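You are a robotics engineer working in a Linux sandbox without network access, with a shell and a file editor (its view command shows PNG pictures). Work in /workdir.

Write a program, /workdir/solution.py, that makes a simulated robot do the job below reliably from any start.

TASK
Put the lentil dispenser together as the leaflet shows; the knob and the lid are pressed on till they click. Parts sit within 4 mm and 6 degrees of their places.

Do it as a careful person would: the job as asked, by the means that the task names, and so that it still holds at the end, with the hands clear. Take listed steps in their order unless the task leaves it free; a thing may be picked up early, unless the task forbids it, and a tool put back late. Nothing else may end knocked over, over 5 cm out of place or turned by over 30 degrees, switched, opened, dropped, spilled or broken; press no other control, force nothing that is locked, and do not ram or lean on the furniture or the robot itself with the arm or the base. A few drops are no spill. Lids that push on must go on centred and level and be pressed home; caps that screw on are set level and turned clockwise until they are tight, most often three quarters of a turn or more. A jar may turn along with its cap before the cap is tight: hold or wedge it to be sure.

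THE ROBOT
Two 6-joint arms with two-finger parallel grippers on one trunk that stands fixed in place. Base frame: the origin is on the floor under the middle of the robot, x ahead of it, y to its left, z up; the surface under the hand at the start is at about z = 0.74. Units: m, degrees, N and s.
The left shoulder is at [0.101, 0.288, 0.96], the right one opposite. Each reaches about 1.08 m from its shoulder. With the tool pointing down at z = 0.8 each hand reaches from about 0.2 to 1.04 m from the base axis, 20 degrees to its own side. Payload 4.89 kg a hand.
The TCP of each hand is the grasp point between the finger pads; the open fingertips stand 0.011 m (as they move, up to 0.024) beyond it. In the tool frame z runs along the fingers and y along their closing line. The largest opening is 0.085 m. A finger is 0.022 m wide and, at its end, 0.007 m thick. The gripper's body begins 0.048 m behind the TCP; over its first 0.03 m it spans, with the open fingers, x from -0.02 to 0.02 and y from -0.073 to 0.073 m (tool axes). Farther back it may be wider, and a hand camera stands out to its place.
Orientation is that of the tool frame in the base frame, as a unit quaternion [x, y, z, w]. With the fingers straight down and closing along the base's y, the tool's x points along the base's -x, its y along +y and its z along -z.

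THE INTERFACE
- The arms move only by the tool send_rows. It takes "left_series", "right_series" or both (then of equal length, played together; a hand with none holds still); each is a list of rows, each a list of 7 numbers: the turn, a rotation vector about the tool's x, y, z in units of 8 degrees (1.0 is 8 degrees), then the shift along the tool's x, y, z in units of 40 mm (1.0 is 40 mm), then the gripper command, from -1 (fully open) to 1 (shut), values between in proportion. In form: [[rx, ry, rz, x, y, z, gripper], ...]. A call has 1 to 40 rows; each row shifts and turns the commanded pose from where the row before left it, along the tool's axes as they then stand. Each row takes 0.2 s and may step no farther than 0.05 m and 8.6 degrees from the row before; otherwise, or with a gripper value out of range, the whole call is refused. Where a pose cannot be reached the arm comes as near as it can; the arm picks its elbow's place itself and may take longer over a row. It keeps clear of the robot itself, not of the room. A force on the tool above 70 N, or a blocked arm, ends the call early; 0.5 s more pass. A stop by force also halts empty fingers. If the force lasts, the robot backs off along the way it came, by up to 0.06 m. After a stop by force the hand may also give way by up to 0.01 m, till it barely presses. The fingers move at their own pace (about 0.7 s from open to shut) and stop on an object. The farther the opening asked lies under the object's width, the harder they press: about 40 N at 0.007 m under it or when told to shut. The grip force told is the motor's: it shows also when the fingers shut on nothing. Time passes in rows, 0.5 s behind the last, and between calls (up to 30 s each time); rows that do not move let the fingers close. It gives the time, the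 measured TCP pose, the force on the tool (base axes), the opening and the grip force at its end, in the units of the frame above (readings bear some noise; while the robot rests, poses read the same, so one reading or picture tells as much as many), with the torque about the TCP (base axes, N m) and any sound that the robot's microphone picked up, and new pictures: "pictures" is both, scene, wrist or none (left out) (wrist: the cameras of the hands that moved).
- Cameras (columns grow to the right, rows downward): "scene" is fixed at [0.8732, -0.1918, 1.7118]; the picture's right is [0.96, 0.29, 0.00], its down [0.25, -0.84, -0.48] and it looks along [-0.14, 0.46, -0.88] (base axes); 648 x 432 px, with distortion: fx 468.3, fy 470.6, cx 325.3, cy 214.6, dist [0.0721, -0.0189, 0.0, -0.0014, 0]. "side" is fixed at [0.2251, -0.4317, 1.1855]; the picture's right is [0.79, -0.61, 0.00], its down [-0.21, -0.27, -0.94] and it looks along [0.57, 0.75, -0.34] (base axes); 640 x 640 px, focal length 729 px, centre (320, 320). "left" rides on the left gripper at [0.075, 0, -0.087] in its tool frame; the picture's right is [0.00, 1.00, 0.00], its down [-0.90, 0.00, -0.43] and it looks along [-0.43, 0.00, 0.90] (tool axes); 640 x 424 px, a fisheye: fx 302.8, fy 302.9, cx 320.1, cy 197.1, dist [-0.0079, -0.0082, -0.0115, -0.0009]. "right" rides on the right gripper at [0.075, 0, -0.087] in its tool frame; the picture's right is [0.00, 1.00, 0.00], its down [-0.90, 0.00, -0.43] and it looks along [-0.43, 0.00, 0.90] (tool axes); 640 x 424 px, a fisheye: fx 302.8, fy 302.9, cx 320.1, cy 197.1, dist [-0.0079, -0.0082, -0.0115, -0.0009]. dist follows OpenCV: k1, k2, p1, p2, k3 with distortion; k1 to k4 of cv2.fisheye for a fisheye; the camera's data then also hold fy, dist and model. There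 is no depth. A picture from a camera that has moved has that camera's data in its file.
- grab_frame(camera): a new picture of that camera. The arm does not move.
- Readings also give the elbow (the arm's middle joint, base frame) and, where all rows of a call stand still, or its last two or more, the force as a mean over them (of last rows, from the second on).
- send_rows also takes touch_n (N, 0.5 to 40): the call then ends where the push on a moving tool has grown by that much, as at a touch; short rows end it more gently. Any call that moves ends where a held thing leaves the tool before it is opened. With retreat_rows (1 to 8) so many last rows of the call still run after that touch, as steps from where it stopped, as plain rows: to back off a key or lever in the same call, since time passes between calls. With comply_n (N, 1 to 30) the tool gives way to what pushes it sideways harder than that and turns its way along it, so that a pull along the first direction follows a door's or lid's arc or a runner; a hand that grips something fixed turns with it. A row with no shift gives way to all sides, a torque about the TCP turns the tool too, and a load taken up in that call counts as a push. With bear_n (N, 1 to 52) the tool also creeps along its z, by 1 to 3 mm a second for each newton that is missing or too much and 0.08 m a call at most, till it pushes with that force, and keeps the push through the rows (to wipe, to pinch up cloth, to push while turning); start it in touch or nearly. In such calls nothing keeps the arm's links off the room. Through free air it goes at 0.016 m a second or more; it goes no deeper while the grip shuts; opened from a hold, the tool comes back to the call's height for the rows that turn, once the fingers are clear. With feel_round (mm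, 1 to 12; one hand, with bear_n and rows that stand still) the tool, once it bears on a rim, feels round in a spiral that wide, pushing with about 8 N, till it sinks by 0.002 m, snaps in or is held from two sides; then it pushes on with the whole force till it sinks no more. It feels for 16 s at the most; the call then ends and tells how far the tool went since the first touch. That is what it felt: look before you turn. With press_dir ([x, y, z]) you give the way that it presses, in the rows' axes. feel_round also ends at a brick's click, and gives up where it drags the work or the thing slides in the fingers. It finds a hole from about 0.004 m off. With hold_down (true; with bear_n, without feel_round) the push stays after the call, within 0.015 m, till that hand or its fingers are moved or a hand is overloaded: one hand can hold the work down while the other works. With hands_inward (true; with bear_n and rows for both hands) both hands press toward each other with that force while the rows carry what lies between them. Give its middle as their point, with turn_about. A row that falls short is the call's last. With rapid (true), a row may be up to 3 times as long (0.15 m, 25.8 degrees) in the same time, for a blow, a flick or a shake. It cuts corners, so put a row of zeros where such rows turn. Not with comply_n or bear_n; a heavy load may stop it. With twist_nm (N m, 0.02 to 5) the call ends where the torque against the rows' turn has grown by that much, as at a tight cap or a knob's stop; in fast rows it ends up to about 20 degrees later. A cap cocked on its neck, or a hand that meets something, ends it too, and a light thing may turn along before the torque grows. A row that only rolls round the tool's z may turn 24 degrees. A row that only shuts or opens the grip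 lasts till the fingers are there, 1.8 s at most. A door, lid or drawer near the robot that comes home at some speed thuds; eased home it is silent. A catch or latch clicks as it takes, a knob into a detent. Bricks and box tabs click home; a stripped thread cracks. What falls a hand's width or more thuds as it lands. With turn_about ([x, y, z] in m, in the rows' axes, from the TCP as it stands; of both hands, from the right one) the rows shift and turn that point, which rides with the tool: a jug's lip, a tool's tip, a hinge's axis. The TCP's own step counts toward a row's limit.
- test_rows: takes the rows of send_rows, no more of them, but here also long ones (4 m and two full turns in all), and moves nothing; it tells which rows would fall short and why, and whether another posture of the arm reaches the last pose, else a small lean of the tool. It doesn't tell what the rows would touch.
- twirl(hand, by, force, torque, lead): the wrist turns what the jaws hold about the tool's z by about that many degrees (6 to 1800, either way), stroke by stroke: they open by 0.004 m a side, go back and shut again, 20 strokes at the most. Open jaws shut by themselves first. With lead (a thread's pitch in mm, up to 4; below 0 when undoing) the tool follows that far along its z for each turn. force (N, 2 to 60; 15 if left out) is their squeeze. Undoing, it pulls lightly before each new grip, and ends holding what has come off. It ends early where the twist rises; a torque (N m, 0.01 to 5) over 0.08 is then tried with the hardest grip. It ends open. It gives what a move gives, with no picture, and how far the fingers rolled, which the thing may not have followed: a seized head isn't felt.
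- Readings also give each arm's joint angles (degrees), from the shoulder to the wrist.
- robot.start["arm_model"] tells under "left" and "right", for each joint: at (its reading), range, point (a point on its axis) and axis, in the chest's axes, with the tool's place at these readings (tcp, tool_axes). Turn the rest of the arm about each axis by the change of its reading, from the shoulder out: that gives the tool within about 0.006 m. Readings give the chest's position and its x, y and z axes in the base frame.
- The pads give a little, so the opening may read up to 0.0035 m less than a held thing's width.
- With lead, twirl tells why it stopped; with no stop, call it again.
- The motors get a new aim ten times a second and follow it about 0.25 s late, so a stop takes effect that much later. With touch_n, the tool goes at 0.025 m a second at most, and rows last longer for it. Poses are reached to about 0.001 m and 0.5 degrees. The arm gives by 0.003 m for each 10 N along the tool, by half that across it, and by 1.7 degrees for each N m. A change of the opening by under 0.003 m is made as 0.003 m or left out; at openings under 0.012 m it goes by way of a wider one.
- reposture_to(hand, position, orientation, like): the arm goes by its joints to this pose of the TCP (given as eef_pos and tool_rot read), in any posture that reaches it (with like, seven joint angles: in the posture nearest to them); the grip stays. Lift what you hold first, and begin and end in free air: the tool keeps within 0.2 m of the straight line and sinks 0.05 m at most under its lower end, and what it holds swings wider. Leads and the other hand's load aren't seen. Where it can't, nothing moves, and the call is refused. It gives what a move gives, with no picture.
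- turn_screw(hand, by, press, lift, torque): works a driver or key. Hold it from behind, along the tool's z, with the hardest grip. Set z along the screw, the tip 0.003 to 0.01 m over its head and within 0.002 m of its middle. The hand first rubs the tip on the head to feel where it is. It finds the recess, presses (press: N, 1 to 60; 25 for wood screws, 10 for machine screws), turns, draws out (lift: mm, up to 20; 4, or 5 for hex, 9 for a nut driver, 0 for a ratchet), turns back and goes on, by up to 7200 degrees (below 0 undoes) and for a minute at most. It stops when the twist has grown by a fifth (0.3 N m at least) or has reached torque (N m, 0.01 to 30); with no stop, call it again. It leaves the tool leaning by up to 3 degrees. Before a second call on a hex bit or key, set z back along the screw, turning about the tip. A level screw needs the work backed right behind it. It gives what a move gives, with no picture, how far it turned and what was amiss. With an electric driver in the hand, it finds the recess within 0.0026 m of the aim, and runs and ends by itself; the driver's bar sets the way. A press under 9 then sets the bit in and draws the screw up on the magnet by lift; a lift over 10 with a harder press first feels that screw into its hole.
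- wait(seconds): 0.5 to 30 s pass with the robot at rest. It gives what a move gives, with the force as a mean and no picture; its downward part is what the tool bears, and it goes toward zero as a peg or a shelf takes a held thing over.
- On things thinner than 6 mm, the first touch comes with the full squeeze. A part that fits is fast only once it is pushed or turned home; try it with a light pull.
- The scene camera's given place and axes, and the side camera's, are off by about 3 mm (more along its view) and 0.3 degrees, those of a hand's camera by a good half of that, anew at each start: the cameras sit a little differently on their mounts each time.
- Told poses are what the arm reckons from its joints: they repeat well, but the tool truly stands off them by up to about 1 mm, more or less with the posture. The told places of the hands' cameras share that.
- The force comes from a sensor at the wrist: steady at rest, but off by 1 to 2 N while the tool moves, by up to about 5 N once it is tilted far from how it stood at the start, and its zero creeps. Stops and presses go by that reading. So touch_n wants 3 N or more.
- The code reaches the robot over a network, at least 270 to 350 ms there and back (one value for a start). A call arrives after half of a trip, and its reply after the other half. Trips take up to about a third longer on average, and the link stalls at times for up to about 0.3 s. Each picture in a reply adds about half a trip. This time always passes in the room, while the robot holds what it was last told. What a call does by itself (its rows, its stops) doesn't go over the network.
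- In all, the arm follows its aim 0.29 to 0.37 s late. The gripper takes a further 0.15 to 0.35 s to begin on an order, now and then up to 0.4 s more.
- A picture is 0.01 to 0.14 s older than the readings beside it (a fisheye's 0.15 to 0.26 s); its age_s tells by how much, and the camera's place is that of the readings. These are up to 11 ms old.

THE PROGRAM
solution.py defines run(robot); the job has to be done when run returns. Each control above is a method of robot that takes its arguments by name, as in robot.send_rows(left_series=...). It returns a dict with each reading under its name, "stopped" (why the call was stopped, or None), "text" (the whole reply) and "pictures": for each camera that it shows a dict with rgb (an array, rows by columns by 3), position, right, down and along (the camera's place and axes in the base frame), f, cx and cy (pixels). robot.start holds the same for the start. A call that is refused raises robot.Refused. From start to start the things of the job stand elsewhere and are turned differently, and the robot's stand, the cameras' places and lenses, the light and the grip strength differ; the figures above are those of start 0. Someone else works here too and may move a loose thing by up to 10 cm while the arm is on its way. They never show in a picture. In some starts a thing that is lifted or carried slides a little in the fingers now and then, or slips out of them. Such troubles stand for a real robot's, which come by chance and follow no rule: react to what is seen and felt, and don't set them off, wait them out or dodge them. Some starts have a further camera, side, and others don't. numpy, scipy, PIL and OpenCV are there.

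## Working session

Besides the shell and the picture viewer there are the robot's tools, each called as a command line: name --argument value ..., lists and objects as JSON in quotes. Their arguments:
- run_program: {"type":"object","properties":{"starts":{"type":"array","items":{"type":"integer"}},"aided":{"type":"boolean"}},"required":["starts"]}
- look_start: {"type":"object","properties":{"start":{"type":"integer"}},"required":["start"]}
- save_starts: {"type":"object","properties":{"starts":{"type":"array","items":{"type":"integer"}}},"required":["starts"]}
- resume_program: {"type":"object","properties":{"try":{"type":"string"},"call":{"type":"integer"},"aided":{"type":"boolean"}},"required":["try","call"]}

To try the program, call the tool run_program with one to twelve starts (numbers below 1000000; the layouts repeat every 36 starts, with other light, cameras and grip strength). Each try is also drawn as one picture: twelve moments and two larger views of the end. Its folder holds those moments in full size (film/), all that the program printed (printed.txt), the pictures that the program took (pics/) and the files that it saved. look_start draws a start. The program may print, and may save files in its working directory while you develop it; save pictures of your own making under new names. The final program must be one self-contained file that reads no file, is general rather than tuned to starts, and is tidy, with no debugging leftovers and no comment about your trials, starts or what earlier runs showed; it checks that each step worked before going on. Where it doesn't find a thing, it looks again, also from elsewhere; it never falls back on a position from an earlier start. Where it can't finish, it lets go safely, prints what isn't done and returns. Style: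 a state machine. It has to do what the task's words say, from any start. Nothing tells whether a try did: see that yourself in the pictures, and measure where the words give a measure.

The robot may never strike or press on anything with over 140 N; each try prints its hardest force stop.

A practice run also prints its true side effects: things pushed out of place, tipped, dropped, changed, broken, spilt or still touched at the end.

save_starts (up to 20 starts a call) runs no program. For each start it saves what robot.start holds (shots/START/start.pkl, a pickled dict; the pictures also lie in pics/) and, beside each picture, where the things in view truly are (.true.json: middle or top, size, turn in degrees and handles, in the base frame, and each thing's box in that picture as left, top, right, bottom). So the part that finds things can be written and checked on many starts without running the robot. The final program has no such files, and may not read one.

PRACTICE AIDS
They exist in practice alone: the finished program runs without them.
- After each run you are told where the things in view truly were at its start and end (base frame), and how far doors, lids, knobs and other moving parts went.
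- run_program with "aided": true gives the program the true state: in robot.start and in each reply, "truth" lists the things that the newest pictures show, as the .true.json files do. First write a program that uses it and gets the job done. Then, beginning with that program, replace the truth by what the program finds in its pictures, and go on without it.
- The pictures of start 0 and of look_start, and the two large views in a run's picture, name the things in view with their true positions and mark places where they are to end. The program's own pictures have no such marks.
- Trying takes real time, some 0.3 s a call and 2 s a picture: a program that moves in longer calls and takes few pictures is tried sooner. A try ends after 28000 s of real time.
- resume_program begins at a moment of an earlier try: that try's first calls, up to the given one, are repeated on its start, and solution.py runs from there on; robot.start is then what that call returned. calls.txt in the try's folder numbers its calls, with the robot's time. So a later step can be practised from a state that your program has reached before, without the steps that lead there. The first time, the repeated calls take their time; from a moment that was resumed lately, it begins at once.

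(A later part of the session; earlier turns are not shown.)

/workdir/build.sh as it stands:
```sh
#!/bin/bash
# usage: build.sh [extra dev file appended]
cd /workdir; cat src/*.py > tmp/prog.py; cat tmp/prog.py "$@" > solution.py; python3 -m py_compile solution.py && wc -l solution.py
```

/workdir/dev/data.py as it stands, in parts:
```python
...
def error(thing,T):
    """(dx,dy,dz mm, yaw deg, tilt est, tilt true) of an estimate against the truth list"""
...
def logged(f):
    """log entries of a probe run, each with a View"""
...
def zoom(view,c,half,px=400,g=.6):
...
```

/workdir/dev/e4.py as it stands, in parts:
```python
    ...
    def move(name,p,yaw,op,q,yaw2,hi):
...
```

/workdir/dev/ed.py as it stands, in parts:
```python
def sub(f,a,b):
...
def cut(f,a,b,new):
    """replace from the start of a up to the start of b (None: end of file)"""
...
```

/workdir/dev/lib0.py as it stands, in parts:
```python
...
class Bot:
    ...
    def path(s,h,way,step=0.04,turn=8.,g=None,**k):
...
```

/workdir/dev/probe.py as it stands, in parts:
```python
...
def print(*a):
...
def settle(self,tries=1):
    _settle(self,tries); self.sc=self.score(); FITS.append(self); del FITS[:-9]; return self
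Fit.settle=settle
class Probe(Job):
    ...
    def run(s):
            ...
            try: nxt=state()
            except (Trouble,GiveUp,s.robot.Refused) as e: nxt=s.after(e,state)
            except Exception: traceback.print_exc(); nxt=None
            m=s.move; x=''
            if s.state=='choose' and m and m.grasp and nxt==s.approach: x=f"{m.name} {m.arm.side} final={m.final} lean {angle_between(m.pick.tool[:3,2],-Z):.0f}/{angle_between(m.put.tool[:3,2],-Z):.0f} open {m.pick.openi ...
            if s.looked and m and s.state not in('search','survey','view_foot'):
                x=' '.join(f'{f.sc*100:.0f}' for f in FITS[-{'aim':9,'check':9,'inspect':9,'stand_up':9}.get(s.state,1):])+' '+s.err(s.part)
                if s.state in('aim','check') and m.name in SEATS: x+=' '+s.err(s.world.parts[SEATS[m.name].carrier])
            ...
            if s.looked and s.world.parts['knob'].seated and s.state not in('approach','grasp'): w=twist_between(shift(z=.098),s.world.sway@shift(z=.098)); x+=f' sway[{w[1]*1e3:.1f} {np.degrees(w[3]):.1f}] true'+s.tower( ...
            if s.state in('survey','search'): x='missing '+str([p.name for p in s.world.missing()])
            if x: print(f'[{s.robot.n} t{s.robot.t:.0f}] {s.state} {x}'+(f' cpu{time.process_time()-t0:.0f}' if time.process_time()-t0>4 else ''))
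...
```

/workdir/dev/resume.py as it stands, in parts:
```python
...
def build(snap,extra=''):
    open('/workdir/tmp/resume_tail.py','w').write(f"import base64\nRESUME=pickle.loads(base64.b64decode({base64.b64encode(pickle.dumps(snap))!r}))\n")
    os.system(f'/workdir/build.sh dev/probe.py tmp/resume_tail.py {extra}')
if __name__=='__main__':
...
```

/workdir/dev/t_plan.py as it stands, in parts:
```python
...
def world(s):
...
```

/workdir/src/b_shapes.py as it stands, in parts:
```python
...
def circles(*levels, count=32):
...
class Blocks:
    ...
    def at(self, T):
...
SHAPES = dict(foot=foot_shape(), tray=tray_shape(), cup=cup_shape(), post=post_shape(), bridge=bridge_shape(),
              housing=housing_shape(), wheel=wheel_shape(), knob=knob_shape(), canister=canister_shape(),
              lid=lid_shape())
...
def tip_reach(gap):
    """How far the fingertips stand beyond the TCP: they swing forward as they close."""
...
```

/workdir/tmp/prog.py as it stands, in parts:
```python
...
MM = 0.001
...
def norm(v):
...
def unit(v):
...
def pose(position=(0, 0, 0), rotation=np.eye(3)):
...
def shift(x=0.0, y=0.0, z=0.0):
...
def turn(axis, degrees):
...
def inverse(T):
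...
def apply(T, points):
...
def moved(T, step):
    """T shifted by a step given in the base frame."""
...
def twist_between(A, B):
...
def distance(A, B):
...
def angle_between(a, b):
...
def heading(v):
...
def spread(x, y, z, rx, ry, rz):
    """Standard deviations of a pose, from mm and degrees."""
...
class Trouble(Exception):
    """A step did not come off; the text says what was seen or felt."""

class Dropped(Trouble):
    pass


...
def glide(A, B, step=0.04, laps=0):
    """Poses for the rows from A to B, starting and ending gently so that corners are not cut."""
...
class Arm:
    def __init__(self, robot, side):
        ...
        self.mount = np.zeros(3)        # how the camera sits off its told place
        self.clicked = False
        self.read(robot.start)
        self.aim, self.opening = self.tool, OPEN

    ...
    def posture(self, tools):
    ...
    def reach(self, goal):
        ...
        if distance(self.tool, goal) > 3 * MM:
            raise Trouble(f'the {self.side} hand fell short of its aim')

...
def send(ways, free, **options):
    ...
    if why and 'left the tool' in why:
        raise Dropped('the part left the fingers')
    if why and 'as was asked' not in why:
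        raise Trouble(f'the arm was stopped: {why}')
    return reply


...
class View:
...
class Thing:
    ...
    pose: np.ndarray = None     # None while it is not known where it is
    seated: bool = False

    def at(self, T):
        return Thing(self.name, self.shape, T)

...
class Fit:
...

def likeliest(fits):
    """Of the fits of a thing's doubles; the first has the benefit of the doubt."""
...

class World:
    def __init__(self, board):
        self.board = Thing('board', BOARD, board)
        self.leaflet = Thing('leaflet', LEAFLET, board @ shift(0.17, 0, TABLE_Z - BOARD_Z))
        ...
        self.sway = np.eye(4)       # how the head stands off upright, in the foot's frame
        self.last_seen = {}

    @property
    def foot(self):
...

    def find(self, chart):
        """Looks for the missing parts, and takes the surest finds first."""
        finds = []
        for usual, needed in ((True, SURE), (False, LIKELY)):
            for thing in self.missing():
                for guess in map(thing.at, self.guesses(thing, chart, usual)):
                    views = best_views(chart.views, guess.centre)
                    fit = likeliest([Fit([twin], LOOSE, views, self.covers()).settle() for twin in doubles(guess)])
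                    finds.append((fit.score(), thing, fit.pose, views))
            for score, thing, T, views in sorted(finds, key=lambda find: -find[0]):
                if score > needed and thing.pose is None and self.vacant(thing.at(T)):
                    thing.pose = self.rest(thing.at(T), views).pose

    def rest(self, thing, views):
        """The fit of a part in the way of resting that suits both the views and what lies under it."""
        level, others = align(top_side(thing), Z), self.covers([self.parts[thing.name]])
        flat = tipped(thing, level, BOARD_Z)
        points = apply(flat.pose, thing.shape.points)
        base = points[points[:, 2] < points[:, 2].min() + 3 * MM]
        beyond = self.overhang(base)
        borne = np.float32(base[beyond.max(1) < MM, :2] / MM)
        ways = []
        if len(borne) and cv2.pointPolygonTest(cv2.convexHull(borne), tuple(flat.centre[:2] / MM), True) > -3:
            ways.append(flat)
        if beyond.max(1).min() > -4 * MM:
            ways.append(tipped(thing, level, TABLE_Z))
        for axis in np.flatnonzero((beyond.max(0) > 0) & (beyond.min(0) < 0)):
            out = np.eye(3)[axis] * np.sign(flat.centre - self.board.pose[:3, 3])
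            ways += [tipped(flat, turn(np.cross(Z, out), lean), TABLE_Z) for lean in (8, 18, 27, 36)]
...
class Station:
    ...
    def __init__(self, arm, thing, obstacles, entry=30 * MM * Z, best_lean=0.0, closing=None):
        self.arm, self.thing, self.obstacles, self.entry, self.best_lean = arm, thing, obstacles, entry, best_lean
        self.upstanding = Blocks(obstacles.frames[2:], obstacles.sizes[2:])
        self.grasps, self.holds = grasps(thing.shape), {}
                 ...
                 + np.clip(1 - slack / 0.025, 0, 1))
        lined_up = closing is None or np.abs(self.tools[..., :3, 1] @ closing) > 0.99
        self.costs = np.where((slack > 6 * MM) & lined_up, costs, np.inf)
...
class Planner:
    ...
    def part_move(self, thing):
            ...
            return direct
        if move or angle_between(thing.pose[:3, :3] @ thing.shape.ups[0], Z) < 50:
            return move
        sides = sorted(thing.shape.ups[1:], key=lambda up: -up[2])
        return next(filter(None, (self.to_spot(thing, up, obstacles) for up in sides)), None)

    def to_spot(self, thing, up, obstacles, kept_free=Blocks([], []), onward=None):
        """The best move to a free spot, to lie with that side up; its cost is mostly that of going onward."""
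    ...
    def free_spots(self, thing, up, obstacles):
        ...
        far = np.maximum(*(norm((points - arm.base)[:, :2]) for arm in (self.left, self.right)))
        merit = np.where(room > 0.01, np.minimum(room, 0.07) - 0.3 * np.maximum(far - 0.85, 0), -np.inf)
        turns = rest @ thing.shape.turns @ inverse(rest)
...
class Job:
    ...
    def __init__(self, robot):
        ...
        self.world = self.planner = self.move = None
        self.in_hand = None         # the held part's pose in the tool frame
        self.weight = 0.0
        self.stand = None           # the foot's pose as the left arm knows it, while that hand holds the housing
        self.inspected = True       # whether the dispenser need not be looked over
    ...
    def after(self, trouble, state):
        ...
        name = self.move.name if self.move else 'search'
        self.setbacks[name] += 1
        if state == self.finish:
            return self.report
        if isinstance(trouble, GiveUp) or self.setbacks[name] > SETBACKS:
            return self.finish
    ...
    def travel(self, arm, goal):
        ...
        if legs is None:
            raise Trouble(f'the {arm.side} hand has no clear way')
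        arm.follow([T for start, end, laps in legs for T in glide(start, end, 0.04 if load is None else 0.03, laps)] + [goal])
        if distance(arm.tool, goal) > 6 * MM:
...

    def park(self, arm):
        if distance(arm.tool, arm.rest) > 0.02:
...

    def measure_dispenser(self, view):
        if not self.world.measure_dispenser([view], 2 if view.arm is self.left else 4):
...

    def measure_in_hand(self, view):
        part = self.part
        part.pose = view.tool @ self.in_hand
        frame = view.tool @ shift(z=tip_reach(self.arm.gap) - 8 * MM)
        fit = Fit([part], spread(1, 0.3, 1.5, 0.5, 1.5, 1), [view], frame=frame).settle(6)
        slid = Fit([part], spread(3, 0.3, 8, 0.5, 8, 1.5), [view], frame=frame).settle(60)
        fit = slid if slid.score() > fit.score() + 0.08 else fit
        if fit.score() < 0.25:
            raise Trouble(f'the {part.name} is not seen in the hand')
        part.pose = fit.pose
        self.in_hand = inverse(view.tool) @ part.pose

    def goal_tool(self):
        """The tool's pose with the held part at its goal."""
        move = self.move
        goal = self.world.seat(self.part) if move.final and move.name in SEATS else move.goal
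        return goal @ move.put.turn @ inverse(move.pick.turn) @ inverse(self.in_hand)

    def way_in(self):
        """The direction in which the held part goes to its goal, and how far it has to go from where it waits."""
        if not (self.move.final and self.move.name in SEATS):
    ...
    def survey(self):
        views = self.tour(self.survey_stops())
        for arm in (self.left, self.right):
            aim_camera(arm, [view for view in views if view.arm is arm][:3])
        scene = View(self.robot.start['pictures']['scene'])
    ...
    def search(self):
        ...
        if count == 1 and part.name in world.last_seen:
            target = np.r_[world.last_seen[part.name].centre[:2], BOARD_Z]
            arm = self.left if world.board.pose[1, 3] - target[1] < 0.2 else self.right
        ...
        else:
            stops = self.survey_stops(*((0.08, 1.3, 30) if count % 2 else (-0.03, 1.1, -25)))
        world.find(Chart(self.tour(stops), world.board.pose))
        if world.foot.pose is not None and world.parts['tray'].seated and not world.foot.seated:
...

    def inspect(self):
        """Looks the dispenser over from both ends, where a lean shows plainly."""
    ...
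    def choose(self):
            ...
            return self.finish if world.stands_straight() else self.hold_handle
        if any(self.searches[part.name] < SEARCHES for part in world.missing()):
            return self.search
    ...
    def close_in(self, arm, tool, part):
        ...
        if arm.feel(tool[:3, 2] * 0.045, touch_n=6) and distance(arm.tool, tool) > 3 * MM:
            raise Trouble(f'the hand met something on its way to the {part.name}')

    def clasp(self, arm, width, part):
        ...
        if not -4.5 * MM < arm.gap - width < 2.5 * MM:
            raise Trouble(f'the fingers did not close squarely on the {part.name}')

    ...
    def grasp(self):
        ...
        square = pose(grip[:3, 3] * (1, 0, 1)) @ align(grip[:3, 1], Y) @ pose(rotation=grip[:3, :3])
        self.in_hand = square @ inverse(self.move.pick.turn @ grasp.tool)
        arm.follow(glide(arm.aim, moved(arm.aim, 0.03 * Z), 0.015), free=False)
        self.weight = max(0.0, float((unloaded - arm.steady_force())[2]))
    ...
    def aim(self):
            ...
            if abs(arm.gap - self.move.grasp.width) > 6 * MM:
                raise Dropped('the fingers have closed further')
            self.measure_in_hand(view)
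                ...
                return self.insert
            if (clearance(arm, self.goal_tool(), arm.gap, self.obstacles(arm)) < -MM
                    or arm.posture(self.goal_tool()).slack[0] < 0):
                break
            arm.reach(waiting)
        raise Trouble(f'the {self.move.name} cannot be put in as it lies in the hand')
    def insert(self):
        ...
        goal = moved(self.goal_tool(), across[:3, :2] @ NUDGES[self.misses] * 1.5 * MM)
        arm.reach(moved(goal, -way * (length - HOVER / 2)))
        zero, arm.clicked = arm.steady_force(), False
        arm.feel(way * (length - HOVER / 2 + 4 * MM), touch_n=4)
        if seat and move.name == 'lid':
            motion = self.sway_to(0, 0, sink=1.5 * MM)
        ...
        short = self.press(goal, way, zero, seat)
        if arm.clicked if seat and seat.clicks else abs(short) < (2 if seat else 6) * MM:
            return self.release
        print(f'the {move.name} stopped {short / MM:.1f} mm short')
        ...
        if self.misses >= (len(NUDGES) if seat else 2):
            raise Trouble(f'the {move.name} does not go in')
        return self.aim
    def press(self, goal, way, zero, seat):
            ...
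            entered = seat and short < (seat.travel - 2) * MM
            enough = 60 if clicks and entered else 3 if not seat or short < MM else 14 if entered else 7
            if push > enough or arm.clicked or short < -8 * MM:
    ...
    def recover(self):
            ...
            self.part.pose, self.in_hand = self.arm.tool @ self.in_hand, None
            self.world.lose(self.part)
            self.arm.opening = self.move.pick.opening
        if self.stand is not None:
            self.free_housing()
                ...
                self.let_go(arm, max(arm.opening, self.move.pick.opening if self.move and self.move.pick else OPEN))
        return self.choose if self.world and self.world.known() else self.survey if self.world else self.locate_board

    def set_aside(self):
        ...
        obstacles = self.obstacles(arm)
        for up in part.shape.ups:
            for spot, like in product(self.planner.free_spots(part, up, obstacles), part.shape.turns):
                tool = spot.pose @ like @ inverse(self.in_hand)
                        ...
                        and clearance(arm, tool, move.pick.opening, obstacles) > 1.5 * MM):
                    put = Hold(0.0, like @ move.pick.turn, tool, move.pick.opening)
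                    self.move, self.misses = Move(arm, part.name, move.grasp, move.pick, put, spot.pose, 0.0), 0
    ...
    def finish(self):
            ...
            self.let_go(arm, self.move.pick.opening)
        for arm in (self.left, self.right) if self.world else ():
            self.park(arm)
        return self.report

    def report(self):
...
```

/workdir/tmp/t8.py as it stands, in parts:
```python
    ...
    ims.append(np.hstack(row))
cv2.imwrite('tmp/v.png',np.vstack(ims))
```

```bash
cd /workdir; python3 - <<'E'
import sys; sys.path.insert(0,'dev')
from ed import *
cut('e','def likeliest(fits):','\n\nclass World','''def bore_votes(fit):
    """The knob's ends differ only by the black bore in one: the views that bear its pose out, less the others."""
    votes = 0
    for view, (level, outward) in product(fit.views, ((0, -1), (20, 1))):
        eye = apply(inverse(fit.pose), view.camera[:3, 3])
        if outward * unit(eye - level * MM * Z)[2] > 0.6:
            rings = np.array(circles((1, level), (2.5, level), (8, level), (10, level))) * MM
            grey = view.sample(view.project(apply(fit.pose, rings))).mean(-1)
            votes += 1 if (grey[:2].mean() < 0.42 * np.median(grey[2:])) == (outward < 0) else -1
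    return votes


def likeliest(fits):
    """Of the fits of a thing's doubles; the first has the benefit of the doubt."""
    knob = fits[0].things[0].name == 'knob'
    return max(fits, key=lambda fit: fit.evidence() + 5 * (fit is fits[0]) + (40 * bore_votes(fit) if knob else 0))
''')
sub('d','''    seated: bool = False
''','''    seated: bool = False
    doubtful: bool = False      # whether it was found in an odd pose or faintly, and wants a closer look
''')
sub('e','''        self.last_seen = {}
''','''        self.last_seen = {}
        self.mirages = []           # finds that a closer look did not bear out
''')
cut('e','    def find(self, chart):','    def rest(self','''    def find(self, chart):
        """Looks for the missing parts, and takes the surest finds first."""
        finds = []
        for usual, needed in ((True, SURE), (False, LIKELY)):
            for thing in self.missing():
                for guess in map(thing.at, self.guesses(thing, chart, usual)):
                    views = best_views(chart.views, guess.centre)
                    fit = likeliest([Fit([twin], LOOSE, views, self.covers()).settle() for twin in doubles(guess)])
                    refuted = any(mirage.name == thing.name and norm(mirage.centre - guess.centre) < 0.02
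                                  for mirage in self.mirages)
                    finds.append((fit.score() - 0.15 * refuted, thing, fit.pose, views))
            for score, thing, T, views in sorted(finds, key=lambda find: -find[0]):
                if score > needed and thing.pose is None and self.vacant(thing.at(T)):
                    thing.pose = self.rest(thing.at(T), views).pose
                    thing.doubtful = score < SURE or angle_between(thing.pose[:3, :3] @ thing.shape.ups[0], Z) > 45

    def confirm(self, thing, views):
        """Keeps a doubtful find only if close views bear it out."""
        others = self.covers([thing])
        fit = likeliest([Fit([twin], LOOSE, views, others).settle(12) for twin in doubles(thing)])
        fit, thing.doubtful = self.rest(thing.at(fit.pose), views), False
        if fit.score() < LIKELY and views:
            self.mirages.append(thing.at(thing.pose))
            thing.pose = None
        elif views:
            thing.pose = fit.pose

''')
# planner
sub('f','''        self.arm, self.thing, self.obstacles, self.entry, self.best_lean = arm, thing, obstacles, entry, best_lean
''','''        self.arm, self.thing, self.obstacles, self.entry, self.best_lean = arm, thing, obstacles, entry, best_lean
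''')
sub('f','''        lined_up = closing is None''','''        for T in arm.mishaps:
            offset = np.abs(self.tools - T)
            costs += 2.5 * ((offset[..., :3, 3].max(-1) < 0.012) & (offset[..., :3, :3].max((-1, -2)) < 0.15))
        lined_up = closing is None''')
sub('c','''        self.clicked = False
''','''        self.clicked = False
        self.mishaps = []               # tool poses on the way to which something went wrong
''')
cut('f','''        if move or angle_between(thing.pose[:3, :3] @ thing.shape.ups[0], Z) < 50:''','    def to_spot','''        if move or angle_between(thing.pose[:3, :3] @ thing.shape.ups[0], Z) < 50:
            return move
        sides = product((seat, None), sorted(thing.shape.ups[1:], key=lambda up: -up[2]))
        return next(filter(None, (self.to_spot(thing, up, obstacles, onward=onward) for onward, up in sides)), None)

''')
sub('f','np.minimum(room, 0.07) - 0.3','np.minimum(room, 0.09) - 0.3')
# job
sub('g','''        self.in_hand = None         # the held part's pose in the tool frame
''','''        self.in_hand = None         # the held part's pose in the tool frame
        self.as_grasped = None      # the same when the fingers had just closed
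''')
sub('g','''        self.setbacks[name] += 1
        if state == self.finish:''','''        self.setbacks[name] += 1
        if isinstance(trouble, Blocked) and state in (self.approach, self.grasp, self.carry, self.aim, self.insert):
            self.arm.mishaps.append((self.move.pick if self.in_hand is None else self.move.put).tool)
        if state == self.finish:''')
sub('c','''class Dropped(Trouble):
    pass
''','''class Blocked(Trouble):
    """A hand could not get to where it was to go."""
''')
sub('c',"raise Dropped('the part left the fingers')","raise Trouble('the part left the fingers')")
sub('g',"raise Dropped('the fingers have closed further')","raise Trouble('the fingers have closed further')")
sub('c',"raise Trouble(f'the arm was stopped: {why}')","raise Blocked(f'the arm was stopped: {why}')")
sub('c',"raise Trouble(f'the {self.side} hand fell short of its aim')","raise Blocked(f'the {self.side} hand fell short of its aim')")
sub('g',"raise Trouble(f'the {arm.side} hand has no clear way')","raise Blocked(f'the {arm.side} hand has no clear way')")
cut('g',"        arm.follow([T for start, end, laps in legs","    def park",'''        step = 0.04 if load is None else 0.03
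        arm.follow([T for start, end, laps in legs for T in glide(start, end, step, laps)] + [goal])
        if distance(arm.tool, goal) > 0.04:
            raise Blocked(f'the {arm.side} hand did not get where it was sent')
        if distance(arm.tool, goal) > 4 * MM:
            arm.reach(goal)

''')
sub('g',"raise Trouble(f'the hand met something","raise Blocked(f'the hand met something")
sub('g',"raise Trouble(f'the fingers did not close squarely","raise Blocked(f'the fingers did not close squarely")
sub('g',"raise Trouble(f'the {move.name} does not go in')","raise Blocked(f'the {move.name} does not go in')")
cut('g','    def measure_in_hand(self, view):','    def goal_tool','''    def measure_in_hand(self, view):
        """Fits the held part as it was grasped, and as it would lie had it slid or drooped in the fingers."""
        part, tool = self.part, view.tool
        pads, held = tool @ shift(z=tip_reach(self.arm.gap) - 8 * MM), tool @ self.as_grasped
        closing = tool[:3, 1]
        downs = [unit(closing * closing[2] - Z)] + [tool[:3, 2]] * (angle_between(tool[:3, 2], -Z) > 20)
        lever = np.cross(part.at(held).centre - pads[:3, 3], -Z) @ closing
        droops = np.sign(lever) * np.array((5, 10, 18) if abs(lever) > 10 * MM else ())
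        shifted = [tool @ self.in_hand, *(moved(held, down * mm * MM) for down, mm in product(downs, (4, 8, 13))),
                   *(pads @ turn(Y, droop) @ inverse(pads) @ held for droop in droops)]
        tight, wide = spread(1, 0.3, 1.5, 0.5, 1.5, 1), spread(3, 0.3, 8, 0.5, 8, 1.5)
        trials = [(held, tight, 6, 0), *((T, tight, 6, 0.06) for T in shifted), (held, wide, 60, 0.17)]
        fits = [(Fit([part.at(T)], slop, [view], frame=pads).settle(tries), odds) for T, slop, tries, odds in trials]
        fit = max(fits, key=lambda trial: trial[0].score() - trial[1])[0]
        if fit.score() < 0.25:
            raise Trouble(f'the {part.name} is not seen in the hand')
        part.pose = fit.pose
        self.in_hand = inverse(tool) @ part.pose

''')
sub('g','''        self.in_hand = square @ inverse(self.move.pick.turn @ grasp.tool)
''','''        self.in_hand = self.as_grasped = square @ inverse(self.move.pick.turn @ grasp.tool)
''')
sub('g','''    def inspect(self):''','''    def confirm(self):
        """Looks closely, from two sides, at a part whose find is in doubt."""
        part = next(part for part in self.world.known() if part.doubtful)
        self.world.confirm(part, self.tour(self.stops_round(part.centre, 0.21, (-45, 45))))
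        return self.choose

    def inspect(self):''')
cut('g','''            target = np.r_[world.last_seen''','        else:\n            stops = self.survey_stops','''            stops = self.stops_round(np.r_[world.last_seen[part.name].centre[:2], BOARD_Z], 0.3, (-70, 0, 70))
''')
sub('g','''    def measure_dispenser(self, view):''','''    def stops_round(self, target, reach, yaws):
        arm = self.left if self.world.board.pose[1, 3] - target[1] < 0.2 else self.right
        return [(arm, target, reach, heading(target - arm.base) + yaw) for yaw in yaws]

    def measure_dispenser(self, view):''')
sub('g','''        if any(self.searches[part.name] < SEARCHES''','''        if any(part.doubtful for part in world.known()):
            return self.confirm
        if any(self.searches[part.name] < SEARCHES''')
sub('g','''            if (clearance(arm, self.goal_tool(), arm.gap, self.obstacles(arm)) < -MM
                    or arm.posture(self.goal_tool()).slack[0] < 0):
                break
''','''            lowest_tool = self.goal_tool() if self.move.final else waiting
            if clearance(arm, lowest_tool, arm.gap, self.obstacles(arm)) < -MM or arm.posture(lowest_tool).slack[0] < 0:
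                break
''')
cut('g','''        arm.reach(moved(goal, -way * (length - HOVER / 2)))''','''        if seat and move.name == 'lid':''','''        arm.reach(moved(goal, -way * length))
        zero, arm.clicked = arm.steady_force(), False
        arm.feel(way * (length + 4 * MM), touch_n=4)
''')
sub('g','''        if arm.clicked if seat and seat.clicks else abs(short) < (2 if seat else 6) * MM:
''','''        allowed = max(3, min(8, seat.travel / 2) * (self.misses > 0)) if seat else 6 if move.final else 18
        if arm.clicked if seat and seat.clicks else -6 * MM < short < allowed * MM:
''')
sub('g','3 if not seat or short < MM else','3 if not seat or short < 1.5 * MM else')
cut('g','''        for arm in (self.left, self.right):
            if self.world and clearance(arm, arm.tool''','''        return self.choose if self.world and self.world.known()''','''        for arm in (self.left, self.right) if self.world else ():
            if arm.opening == 0 or clearance(arm, arm.tool, arm.gap, self.obstacles(arm)) < 0.02:
                self.let_go(arm, max(arm.opening, arm.gap + 0.01 * (arm.opening == 0)))
''')
sub('g','''            self.world.lose(self.part)
            self.arm.opening = self.move.pick.opening
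''','''            self.world.lose(self.part)
''')
cut('g','''        for up in part.shape.ups:
            for spot, like''','''                    put = Hold(''','''        for lift, up in product((0, 12 * MM), part.shape.ups):
            for spot, like in product(self.planner.free_spots(part, up, obstacles), part.shape.turns):
                tool = moved(spot.pose @ like @ inverse(self.in_hand), lift * Z)
                slack = arm.posture([tool, tool @ shift(z=-BACK_OFF)]).slack.min()
                if (angle_between(tool[:3, 2], -Z) < 62 and slack > 0.01
                        and clearance(arm, tool, move.pick.opening, obstacles) > 1.5 * MM):
''')
sub('dev/probe.py',"except (Trouble,GiveUp,s.robot.Refused) as e: nxt=s.after(e,state)","""except (Trouble,GiveUp,s.robot.Refused) as e:
                nxt=s.after(e,state)
                if isinstance(e,Blocked): print('    ',' | '.join(l for l in s.robot.text.split('\\n') if re.search('joint|force:|reach|pos',l))[:700], 'aims',s.left.aim[:3,3]*1e3,s.right.aim[:3,3]*1e3)""")
sub('dev/probe.py',"s.state not in('search','survey','view_foot')","s.state not in('search','survey','view_foot','confirm')")
sub('dev/probe.py',"if s.state in('survey','search'): x='missing '+str([p.name for p in s.world.missing()])","if s.state in('survey','search','confirm'): x='missing '+str([p.name for p in s.world.missing()])+' doubt '+str([p.name for p in s.world.known() if p.doubtful])+(f' {FITS[-1].sc:.2f}' if FITS else '')")
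sub('dev/probe.py',"{'aim':9,'check':9","{'aim':20,'check':9")
sub('dev/probe.py',"del FITS[:-9]","del FITS[:-20]")
E
./build.sh; cat > tmp/t10.py <<'E'
import sys; sys.path[:0]=['/workdir/dev']
from data import *
np.set_printoptions(suppress=True,precision=1)
for run in sys.argv[1:]:
    L=logged(run); prev=None; out=''
    for e in L:
        if e['state']=='grasp': prev=None
        if e['state']!='aim': continue
        if prev is None: prev=e['in_hand']; cur=prev
        j=Job.__new__(Job); j.world=World(e['board']); a=e['view'].arm; j.move=Move(a,e['name'],None,None,None,None,0); j.as_grasped=prev; j.in_hand=cur
        t0=time.time()
        try: j.measure_in_hand(e['view'])
        except Trouble: out+=f" {e['name']}:LOST"; continue
        cur=j.in_hand; w=twist_between(np.eye(4),cur@inverse(prev)); er=error(j.part,e['truth'])
        if norm(w[:3])>.003 or norm(w[3:])>.04 or norm(er[:3])>3.3: out+=f"\n  {e['n']} {e['name']} slip{np.r_[w[:3]*1e3,np.degrees(w[3:])]} err{er[:3]} {time.time()-t0:.1f}s"
    print(run,out,flush=True)
E
python3 tmp/t10.py runs/025_start1 runs/026_start17 runs/026_start26 > tmp/o1 & python3 tmp/t10.py runs/026_start0 runs/026_start15 runs/025_start9; wait; cat tmp/o1
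```

```text
2175 solution.py
runs/026_start0 
  224 knob slip[-0.6  0.   3.4 -0.  -0.   0. ] err[ 3.6 -2.8  0.6] 0.4s
runs/026_start15 
  175 bridge slip[ 0.8 -0.   5.3 -0.   1.9 -0.2] err[0.3 0.7 0.9] 0.7s
  180 bridge slip[ 0.8 -0.1  5.4 -0.1  2.2 -0.2] err[0.3 0.6 0.3] 0.6s
runs/025_start9 
  74 cup slip[ 4.1 -0.  -7.2  0.  -3.5  0.1] err[-6.8 -0.8  3.3] 0.4s
  76 cup slip[ 4.1  0.  -7.3  0.  -3.6  0.1] err[-6.3 -0.4  2.9] 0.4s
  80 cup slip[ 4.1  0.  -7.2  0.  -3.5  0.1] err[-6.7 -1.1  3.1] 0.4s
  118 cup slip[ 1.1  0.  -1.4 -0.  -0.9 -0.6] err[ 2.4 -0.7  5.2] 0.4s
runs/025_start1 
  216 knob slip[ 0.8 -0.   0.6  0.  -5.2 -0. ] err[ 0.2  1.2 -0.7] 0.5s
  284 lid slip[ 2.  -0.   1.   0.  -3.5 -2.5] err[ 1.3 -0.  -4.1] 0.5s
  289 lid slip[ 1.8  0.   0.9  0.  -3.3 -3.1] err[ 1.4 -0.9 -3.6] 0.5s
  294 lid slip[ 1.3  0.   0.7  0.  -2.8 -3.4] err[ 1.3 -1.4 -3.5] 0.5s
runs/026_start17 
  118 first post slip[-0.4 -0.2 -0.6 -0.2  0.5 -0.1] err[-2.9  1.7  0. ] 0.3s
  123 first post slip[-0.5 -0.1 -0.8 -0.1  0.6 -0.1] err[-2.9  1.9  0.7] 0.4s
  134 first post slip[  1.4  -0.2  -6.1  -0.  -10.5  -0.4] err[  4.    0.9 -11.2] 0.4s
  136 first post slip[  1.5  -0.3  -5.9  -0.1 -10.4  -0.5] err[  2.3   1.  -11.5] 0.3s
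  138 first post slip[  1.9  -0.3  -5.8  -0.1 -10.9  -0.5] err[  0.4   1.2 -11.4] 0.3s
  379 knob slip[ 4.2  0.  -8.3  0.  -1.8 -0. ] err[2.4 4.5 2.7] 0.3s
  384 knob slip[ 4.5 -0.  -8.4 -0.  -1.9 -0. ] err[2.6 3.9 2.8] 0.3s
runs/026_start26 
  167 lid slip[-2.4 -0.3  9.5  0.5 -2.1  0.2] err[ 0.1 -0.3 -2.9] 0.4s
  169 lid slip[-2.6 -0.3  9.7  0.7 -1.9  0.3] err[ 1.4 -0.2 -2.7] 0.5s
```

```bash
cd /workdir; (python3 dev/t_plan.py $(seq 0 2 35) > tmp/o1 2>&1 &  python3 dev/t_plan.py $(seq 1 2 35) > tmp/o2 2>&1; wait); sort -n tmp/o1 tmp/o2 | cut -c1-250
```

```text
0 foot d0 a0 4s | cup>l 11/45 c3
1 foot d0 a0 3s
2 foot d0 a20 1s | knob>l 15/15 c3
3 foot d0 a0 1s
4 foot d0 a10 0s | cup>l 12/45 c3
5 foot d0 a0 1s
6 foot d0 a20 1s
7 foot d0 a10 1s
8 | hous>l 15/15 c1 4s foot d63 a10 1s
9 foot d0 a10 1s
10 foot d20 a10 0s
11 foot d57 a0 0s
12 foot d72 a0 0s
13 foot d0 a10 0s
14 foot d0 a10 1s
15 foot d0 a10 0s | hous>r 45/45 c5
16 foot d0 a0 0s
17 foot d72 a0 0s | knob>l 60/30 c11 4s | knobr 45/45 c1
18 foot d0 a30 0s
19 foot d0 a0 0s
20 foot d0 a20 0s
21 foot d45 a20 1s
22 foot d0 a0 0s
23 foot d0 a0 0s
24 foot d0 a0 0s
25 foot d72 a10 1s
26 foot d0 a10 1s
27 foot d0 a10 1s
28 foot d57 a50 1s
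29 foot d0 a10 1s | knob>l 15/15 c3
30 foot d45 a0 0s
31 foot d0 a30 0s
32 foot d0 a0 0s
33 foot d0 a10 0s
34 foot d0 a20 0s
35 foot d0 a20 0s | brid>l 30/30 c3 | lid>r 15/15 c1
```

```bash
cd /workdir; ./build.sh dev/probe.py
```

```text
2262 solution.py
```

run_program --starts '[17,15,26]' --aided true

```text
start 17: the program ran to its end; ended at 716 s after 357 calls; force stops 0; side effects: none; picture: runs/028_start17/film.png
truly, at the start (base frame, m): dispenser foot middle [0.85, 0.341, 0.772], turned 2.0 degrees; spill tray middle [0.889, 0.48, 0.762], turned -90.0 degrees; catch cup middle [0.754, 0.626, 0.777], turned 150.0 degrees; post middle [0.749, 0.455, 0.798], turned -90.0 degrees; post middle [0.749, 0.515, 0.798], turned -90.0 degrees; bridge middle [0.916, 0.655, 0.766], turned -13.0 degrees; wheel housing middle [0.863, 0.154, 0.787], turned -144.0 degrees; paddle wheel middle [0.763, 0.185, 0.775], turned -90.0 degrees; canister middle [0.941, 0.021, 0.794], turned -10.0 degrees; turning knob middle [0.719, -0.126, 0.75], turned 39.0 degrees; canister lid middle [0.816, -0.021, 0.769], turned -80.0 degrees; dispenser board middle [0.824, 0.32, 0.758], turned -90.0 degrees
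truly, at the end (base frame, m): dispenser foot middle [0.828, 0.32, 0.772], turned -18.0 degrees; spill tray middle [0.828, 0.32, 0.776], turned 162.0 degrees; catch cup middle [0.828, 0.32, 0.795], turned 113.0 degrees; post middle [0.773, 0.338, 0.812], turned -108.0 degrees; post middle [0.883, 0.301, 0.812], turned -108.0 degrees; bridge middle [0.828, 0.32, 0.85], turned -18.0 degrees; wheel housing middle [0.827, 0.321, 0.879], turned -18.0 degrees; paddle wheel middle [0.826, 0.316, 0.887], turned -18.0 degrees; canister middle [0.827, 0.321, 0.94], turned -18.0 degrees; turning knob middle [0.815, 0.282, 0.887], turned 162.0 degrees; canister lid middle [0.827, 0.32, 0.986], turned -108.0 degrees; door lever middle [0.539, 0.972, 1.021], turned to -0.0 degrees (shut 0.0, open 40.0)
truly, parts that move: door lever turns from 0 (shut) to 40 (open) degrees: -0 at the start, -0 to -0 on the way, -0 at the end
The dispenser is put together.
real s 965 rows/pics [825.  75.] cpu 61 setbacks {}

start 15: the program ran to its end; ended at 759 s after 394 calls; force stops 0; side effects: none; picture: runs/028_start15/film.png
truly, at the start (base frame, m): dispenser foot middle [0.785, 0.346, 0.772], turned -3.0 degrees; spill tray middle [0.839, 0.48, 0.762], turned -90.0 degrees; catch cup middle [0.73, 0.648, 0.777], turned -40.0 degrees; post middle [0.699, 0.455, 0.798], turned -90.0 degrees; post middle [0.699, 0.515, 0.798], turned -90.0 degrees; bridge middle [0.893, 0.701, 0.759], turned -156.0 degrees; wheel housing middle [0.98, -0.02, 0.768], turned -161.0 degrees; paddle wheel middle [0.713, 0.185, 0.775], turned -90.0 degrees; canister middle [0.801, 0.071, 0.794], turned 95.0 degrees; turning knob middle [0.887, 0.078, 0.766], turned 88.0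 degrees; canister lid middle [0.696, 0.03, 0.769], turned -73.0 degrees; checked napkin middle [0.82, -0.192, 0.761], its own corners [[0.827, -0.147, 0.741], [0.717, -0.17, 0.742], [0.845, -0.2, 0.78], [0.909, -0.246, 0.741]], 27% lying open
truly, at the end (base frame, m): dispenser foot middle [0.786, 0.346, 0.772], turned -13.0 degrees; spill tray middle [0.785, 0.346, 0.776], turned 167.0 degrees; catch cup middle [0.786, 0.346, 0.795], turned -64.0 degrees; post middle [0.729, 0.359, 0.812], turned -103.0 degrees; post middle [0.842, 0.333, 0.812], turned -103.0 degrees; bridge middle [0.786, 0.346, 0.85], turned 167.0 degrees; wheel housing middle [0.785, 0.347, 0.879], turned 167.0 degrees; paddle wheel middle [0.784, 0.342, 0.887], turned -14.0 degrees; canister middle [0.785, 0.347, 0.94], turned 77.0 degrees; turning knob middle [0.775, 0.307, 0.887], turned -14.0 degrees; canister lid middle [0.785, 0.347, 0.986], turned -103.0 degrees; door lever middle [0.489, 0.972, 1.021], turned to -0.0 degrees (shut 0.0, open 40.0); checked napkin middle [0.82, -0.192, 0.761], its own corners [[0.827, -0.147, 0.741], [0.717, -0.17, 0.742], [0.845, -0.2, 0.78], [0.909, -0.246, 0.741]], 27% lying open
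truly, parts that move: door lever turns from 0 (shut) to 40 (open) degrees: -0 at the start, -0 to -0 on the way, -0 at the end
The dispenser is put together.
real s 1043 rows/pics [898.  76.] cpu 64 setbacks {}

start 26: the program ran to its end; ended at 815 s after 403 calls; force stops 0; side effects: none; picture: runs/028_start26/film.png
truly, at the start (base frame, m): dispenser foot middle [0.774, 0.32, 0.772], turned -90.0 degrees; spill tray middle [0.839, 0.48, 0.762], turned -90.0 degrees; catch cup middle [0.757, 0.689, 0.777], turned -109.0 degrees; post middle [0.699, 0.455, 0.798], turned -90.0 degrees; post middle [0.699, 0.515, 0.798], turned -90.0 degrees; bridge middle [0.813, 0.593, 0.766], turned -178.0 degrees; wheel housing middle [0.661, 0.306, 0.787], turned -173.0 degrees; paddle wheel middle [0.713, 0.185, 0.775], turned -90.0 degrees; canister middle [0.902, 0.005, 0.794], turned -93.0 degrees; turning knob middle [0.746, 0.089, 0.766], turned -160.0 degrees; canister lid middle [0.672, -0.074, 0.766], turned -89.0 degrees; door middle [0.2, 0.972, 0.999], turned to 0.0 degrees (shut 0.0, open 100.0); door lever middle [0.489, 0.972, 1.021], turned to -0.0 degrees (shut 0.0, open 40.0)
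truly, at the end (base frame, m): dispenser foot middle [0.775, 0.317, 0.772], turned -81.0 degrees; spill tray middle [0.776, 0.318, 0.776], turned 99.0 degrees; catch cup middle [0.777, 0.317, 0.795], turned -130.0 degrees; post middle [0.766, 0.375, 0.812], turned -81.0 degrees; post middle [0.785, 0.26, 0.812], turned -81.0 degrees; bridge middle [0.776, 0.318, 0.85], turned 99.0 degrees; wheel housing middle [0.776, 0.318, 0.879], turned -81.0 degrees; paddle wheel middle [0.769, 0.317, 0.887], turned -81.0 degrees; canister middle [0.776, 0.318, 0.94], turned -81.0 degrees; turning knob middle [0.734, 0.311, 0.887], turned -80.0 degrees; canister lid middle [0.776, 0.318, 0.986], turned -80.0 degrees; door lever middle [0.489, 0.972, 1.021], turned to -0.0 degrees (shut 0.0, open 40.0); checked napkin middle [0.82, -0.192, 0.761], its own corners [[0.827, -0.147, 0.741], [0.717, -0.17, 0.742], [0.845, -0.2, 0.78], [0.909, -0.246, 0.741]], 27% lying open
truly, parts that move: door turns from 0 (shut) to 100 (open) degrees: 0 at the start, 0 to 0 on the way, 0 at the end; door lever turns from 0 (shut) to 40 (open) degrees: -0 at the start, -0 to -0 on the way, -0 at the end
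aim: the knob is not seen in the hand
The dispenser is put together.
real s 1178 rows/pics [1013.   83.] cpu 76 setbacks {'knob': 1, 'lean': 1}
```

```bash
cd /workdir; grep -v "in its place" runs/028_start26/trace.txt | sed -n '/choose knob/,$p' | cut -c1-330; grep -h "confirm\|final=False" runs/028_start1[57]/trace.txt
```

```text
[222 t419] choose knob right final=True lean 15/75 open 52 c1.2
[225 t428] approach 66 knob[-1.7  0.8 -0.1] y-160 t0
[232 t441] grasp 62 knob[-1.7  0.7 -0.2] y-160 t0 gap28.3 w0.4
[237 t454] hold_housing 36 knob[ -1.7   0.7 -30.2] y-160 t0
aim: the knob is not seen in the hand
[239 t459] aim 23 23 6 4 1 11 7 7 28 knob[  35.3 -215.3 -122.2] y-81 t90 hous[-0.6  0.2 -1.6] y-80 t0 slip[-0. -0. -0.  0.  0.  0.]
[250 t481] aim 44 44 55 19 13 62 44 58 57 20 17 64 knob[-0.9  0.4 -2.5] y-160 t1 hous[-0.6  0.2 -1.6] y-80 t0 slip[-2.4 -0.1  1.7  0.1 -1.5  0.1]
     press -2.5:1/0 -2.5:5/1 -2.5:1/0 lat [ 0.   0.2 -2.5]
[261 t498] check 71 knob[-1.3  1.1 -0. ] y-161 t0 hous[-0.6  0.2 -1.6] y-80 t0 tw[-1.7  1.7 -0.  -0.  -0.  -0. ]
[261 t498] choose knob right final=True lean 15/75 open 52 c1.1
[263 t503] approach 75 knob[-0.8  0.7 -0. ] y-161 t0
[271 t517] grasp 66 knob[-1.2  0.7 -0.3] y-161 t0 gap28.3 w0.8
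[279 t534] hold_housing 37 knob[ -1.2  -0.3 -30.3] y-160 t0
[289 t553] aim 54 62 55 52 56 51 43 65 7 1 9 47 7 1 65 60 51 49 51 53 knob[ 1.3  1.6 -0. ] y127 t84 hous[-0.7  1.5 -0.7] y-80 t0 slip[ 0.8  0.   1.3  0.  -5.6  0.1] cpu8
   call 311 ['heard: snap'] None
     press 9.2:-0/1h0.0 7.5:1/1h0.5 6.7:1/1h0.4 5.6:0/0h0.4 3.9:1/1h0.5 2.6:0/2h-1.1 1.5:1/2h-0.0 0.2:2/1h0.2 -0.2:4/1h0.5 0.1:9/2h-0.3 -0.2:12/2h-0.0 0.1:15/2h-0.3 0.5:18/2h-1.1 -0.4:21/2h-0.5 -0.2:24/2h-0.9 -1.2:26/3h-0.4 -1.6:28/4h-1.0! -2.2:31/4h-1.0! -2.3:-0/2h0.7! lat [ 2.4 -0.4  2.8]
[320 t605] check 48 52 39 48 30 59 65 50 knob[ 1.  -0.2 -0. ] y-75 t92 hous[ 0.1 -0.7 -1. ] y-81 t2 tw[-0.6  0.4 -0.1  0.  -0.  -0. ] sway[-1.7 1.6] true br-2t2
[320 t605] choose canister left final=True lean 15/16 open 85 c1.2
[322 t611] approach 80 cani[-1.2 -0.7 -0.9] y-93 t0
[329 t625] grasp 52 cani[-1.  -0.9 -0.7] y-93 t0 gap76.0 w1.7
[331 t630] aim 49 49 48 49 30 49 53 46 50 37 47 28 52 63 cani[-0.1  0.1 -1.1] y-81 t1 hous[ 1.  -0.9 -1.5] y-81 t3 slip[-0.1 -0.   0.5  0.   0.1  0.1] sway[-2.1 1.4] true br-3t3
     press 0.9:2/0 0.7:4/0 0.6:8/0 0.9:1/0 lat [0.6 0.3 0.9]
[343 t652] check 52 51 48 44 48 35 46 65 61 cani[ 2.4 -0.9 -1.7] y-81 t2 hous[ 0.9 -1.1 -1.7] y-81 t2 tw[-1.4 -0.1  0.1 -0.1 -1.2  0.4] sway[-1.1 0.6] true br-2t2 ca-6t2
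[343 t652] choose lid left final=True lean 11/15 open 48 c1.0
[345 t659] approach 91 lid[ 0.2  0.4 -1.2] y-90 t24
[352 t672] grasp 90 lid[ 0.   0.4 -2.7] y-90 t24 gap23.9 w0.2
[357 t684] aim 48 32 44 31 48 70 82 82 64 16 15 82 56 44 48 33 47 33 49 73 lid[ 0.2 -1.3 -1.7] y-80 t3 cani[ 0.4 -0.8 -0.9] y-81 t2 slip[-0.7  0.1 -0.5 -0.3  0.3  0.1] sway[-1.9 1.4] true br-2t2 ca-5t2 cpu4
   call 368 ['heard: snap'] None
     press -0.1:3/1 -0.4:9/0 -0.6:14/1 -0.7:18/1 -1.6:21/1! -1.7:24/1! -1.4:2/1! lat [-0.4  0.4 -1.4]
[378 t726] stand_up 58 32 26 35 33 58 71 lid[ 0.7 -0.1 -2. ] y-80 t1 sway[0.0 0.0] true br1t1 ca-0t1 li-1t1
[382 t737] inspect 31 34 58 31 26 59 64 lid[ 0.3 -1.5 -1.3] y-80 t11 sway[-5.0 10.8] true br-5t11 ca-21t11 li-30t11 cpu9
[390 t768] hold_handle 68 lid[28.5  4.7 -0.6] y-80 t11 sway[0.0 0.0] true br-5t11 ca-21t11 li-30t11
[398 t788] stand_up 72 43 29 48 43 76 73 lid[-0.3 -1.2 -2.1] y-80 t0 sway[0.0 0.0] true br-1t0 ca-0t0 li-0t0
[402 t800] inspect 60 35 29 35 31 58 65 lid[-0.4 -1.3 -1.5] y-80 t0 sway[0.6 0.4] true br1t0 ca1t0 li0t0 cpu9
The dispenser is put together.
real s 1178 rows/pics [1013.   83.] cpu 76 setbacks {'knob': 1, 'lean': 1}
[25 t66] confirm missing [] doubt ['wheel'] 0.67
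[30 t80] confirm missing [] doubt [] 0.73
[181 t332] choose housing right final=False lean 30/30 open 80 c17.7
[211 t387] choose housing left final=False lean 15/75 open 80 c5.6
[25 t68] confirm missing [] doubt [] 0.71
[216 t424] choose knob left final=False lean 45/45 open 52 c10.0
```

View /workdir/runs/028_start26/film.png

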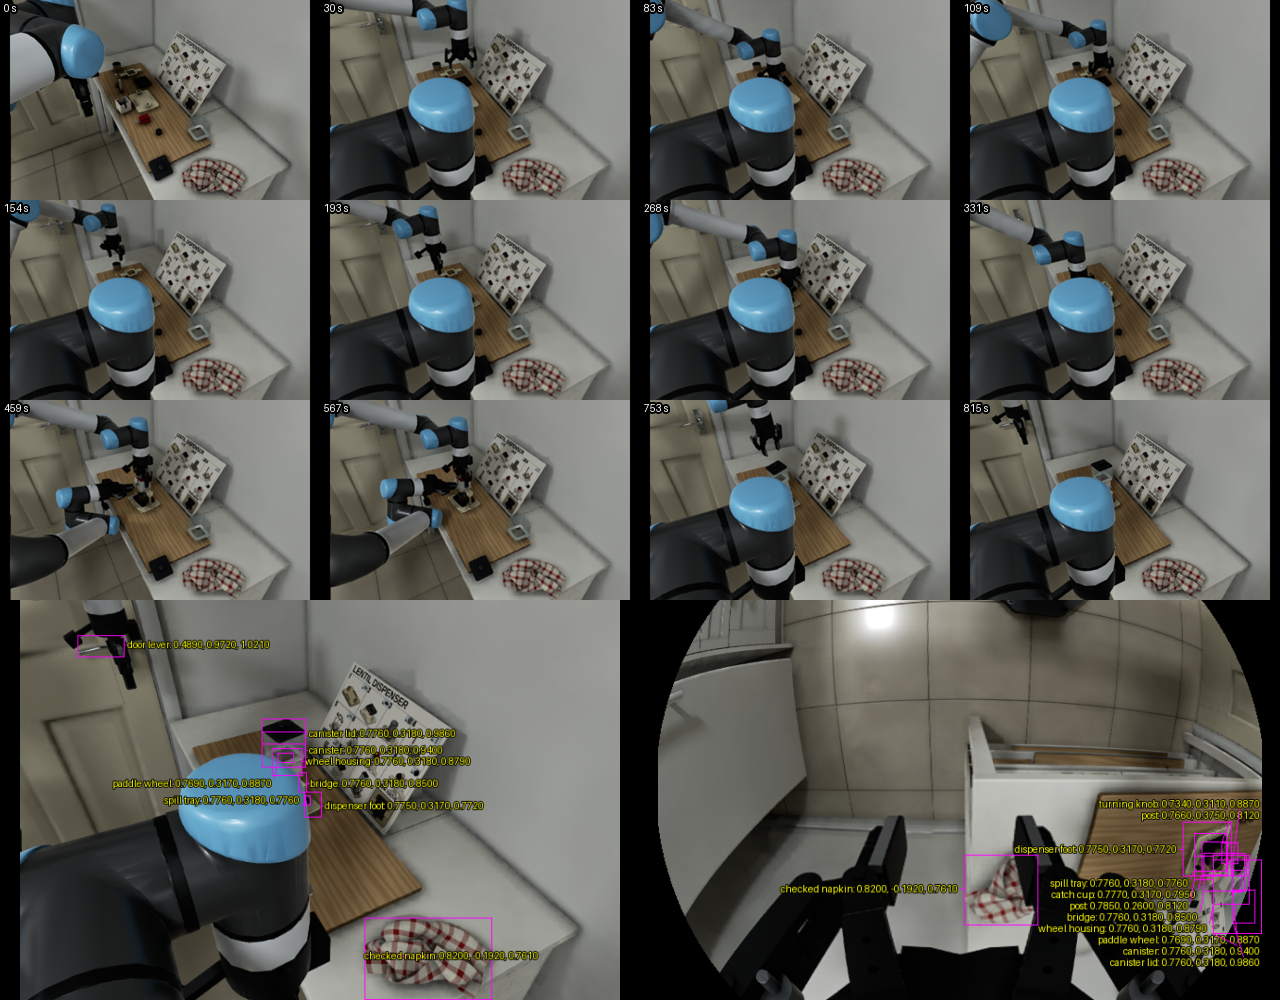

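```bash
cd /workdir; cat > tmp/t11.py <<'E'
import sys; sys.path[:0]=['/workdir/dev']
from data import *
ims=[]
for run in sys.argv[1:]:
    L=logged('runs/'+run)
    for e in L:
        if e['state']=='aim' and e['name']=='knob' and len(ims)<12:
            v=e['view']; P=e['after']['knob']; th=Thing('knob',SHAPES['knob'],v.tool@e['in_hand'])
            im=zoom(v,th.centre,.05,320,.5); cv2.putText(im,f"{run[4:]} {e['n']}",(3,14),0,.5,(0,255,255)); ims.append(im)
while len(ims)%4: ims.append(0*ims[0])
cv2.imwrite('tmp/v.png',np.vstack([np.hstack(ims[i:i+4]) for i in range(0,len(ims),4)]))
E
python3 tmp/t11.py 028_start26 028_start17 028_start15 026_start0 025_start1; grep -h -A3 "hold_housing" runs/028_start1[57]/trace.txt runs/026_start0/trace.txt | cut -c1-420
```

```text
[309 t579] hold_housing 43 knob[ -0.9   0.  -30.2] y88 t0
[311 t586] aim 59 59 42 4 3 57 13 8 62 70 63 56 60 53 knob[-1.  -1.2  0.8] y-13 t90 hous[-0.1 -1.2  0.3] y167 t0 slip[ 0.3  0.1  0.7 -0.  -0.4  0. ]
   call 320 ['heard: snap'] None
     press -1.1:2/1h0.0 -1.5:3/1h1.5 -1.9:6/1h1.9 -1.4:12/2h1.3 -1.4:15/1h1.2 -1.3:20/1h0.5 -1.8:23/3h0.2! -2.7:25/3h0.2! -2.6:3/1h0.9! lat [0.8 2.4 0.2]
--
[265 t520] hold_housing 38 knob[  1.3  -0.4 -30.6] y136 t87
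[272 t532] aim 58 57 47 44 47 55 51 53 3 2 0 46 3 2 59 58 49 48 49 56 knob[ 0.9 -1.2  0.5] y161 t88 hous[ 1.5 -2.5  0.4] y-18 t0 slip[-0.9 -0.  -0.5  0.   0.6 -0. ] cpu5
   call 282 ['heard: snap'] None
     press -2.6:1/0h0.0 -3.1:3/0h1.6 -3.3:7/1h1.7 -3.3:12/2h1.5 -3.0:16/3h0.9 -3.2:21/2h0.7 -3.5:24/3h1.0 -4.0:27/4h0.2! -5.1:30/5h0.2! -4.7:-0/3h1.1! lat [ 1.7  4.4 -0.4]
--
[220 t412] hold_housing 38 knob[  1.3  -0.5 -30.1] y-93 t0
[224 t421] aim 45 50 55 65 48 40 40 44 49 knob[ 4.3 -2.7  0.6] y-94 t91 hous[ 0.5 -2.  -0.6] y87 t0 slip[-1.7  0.1  3.9 -0.   1.8  0.1] cpu5
   call 237 ['heard: snap'] None
     press -1.7:-0/0h0.0 -2.4:2/1h1.9 -2.3:6/0h1.6 -1.4:11/1h0.3 -1.5:14/0h0.3 -1.1:20/2h-0.3 -1.4:22/3h-0.1 -1.6:25/2h-1.2! -2.1:27/3h-1.2! -2.7:-0/0h0.5! lat [2.8 2.1 1.7]Traceback (most recent call last):
  File "/workdir/tmp/t11.py", line 8, in <module>
    v=e['view']; P=e['after']['knob']; th=Thing('knob',SHAPES['knob'],v.tool@e['in_hand'])
                   ~^^^^^^^^^
KeyError: 'after'
```

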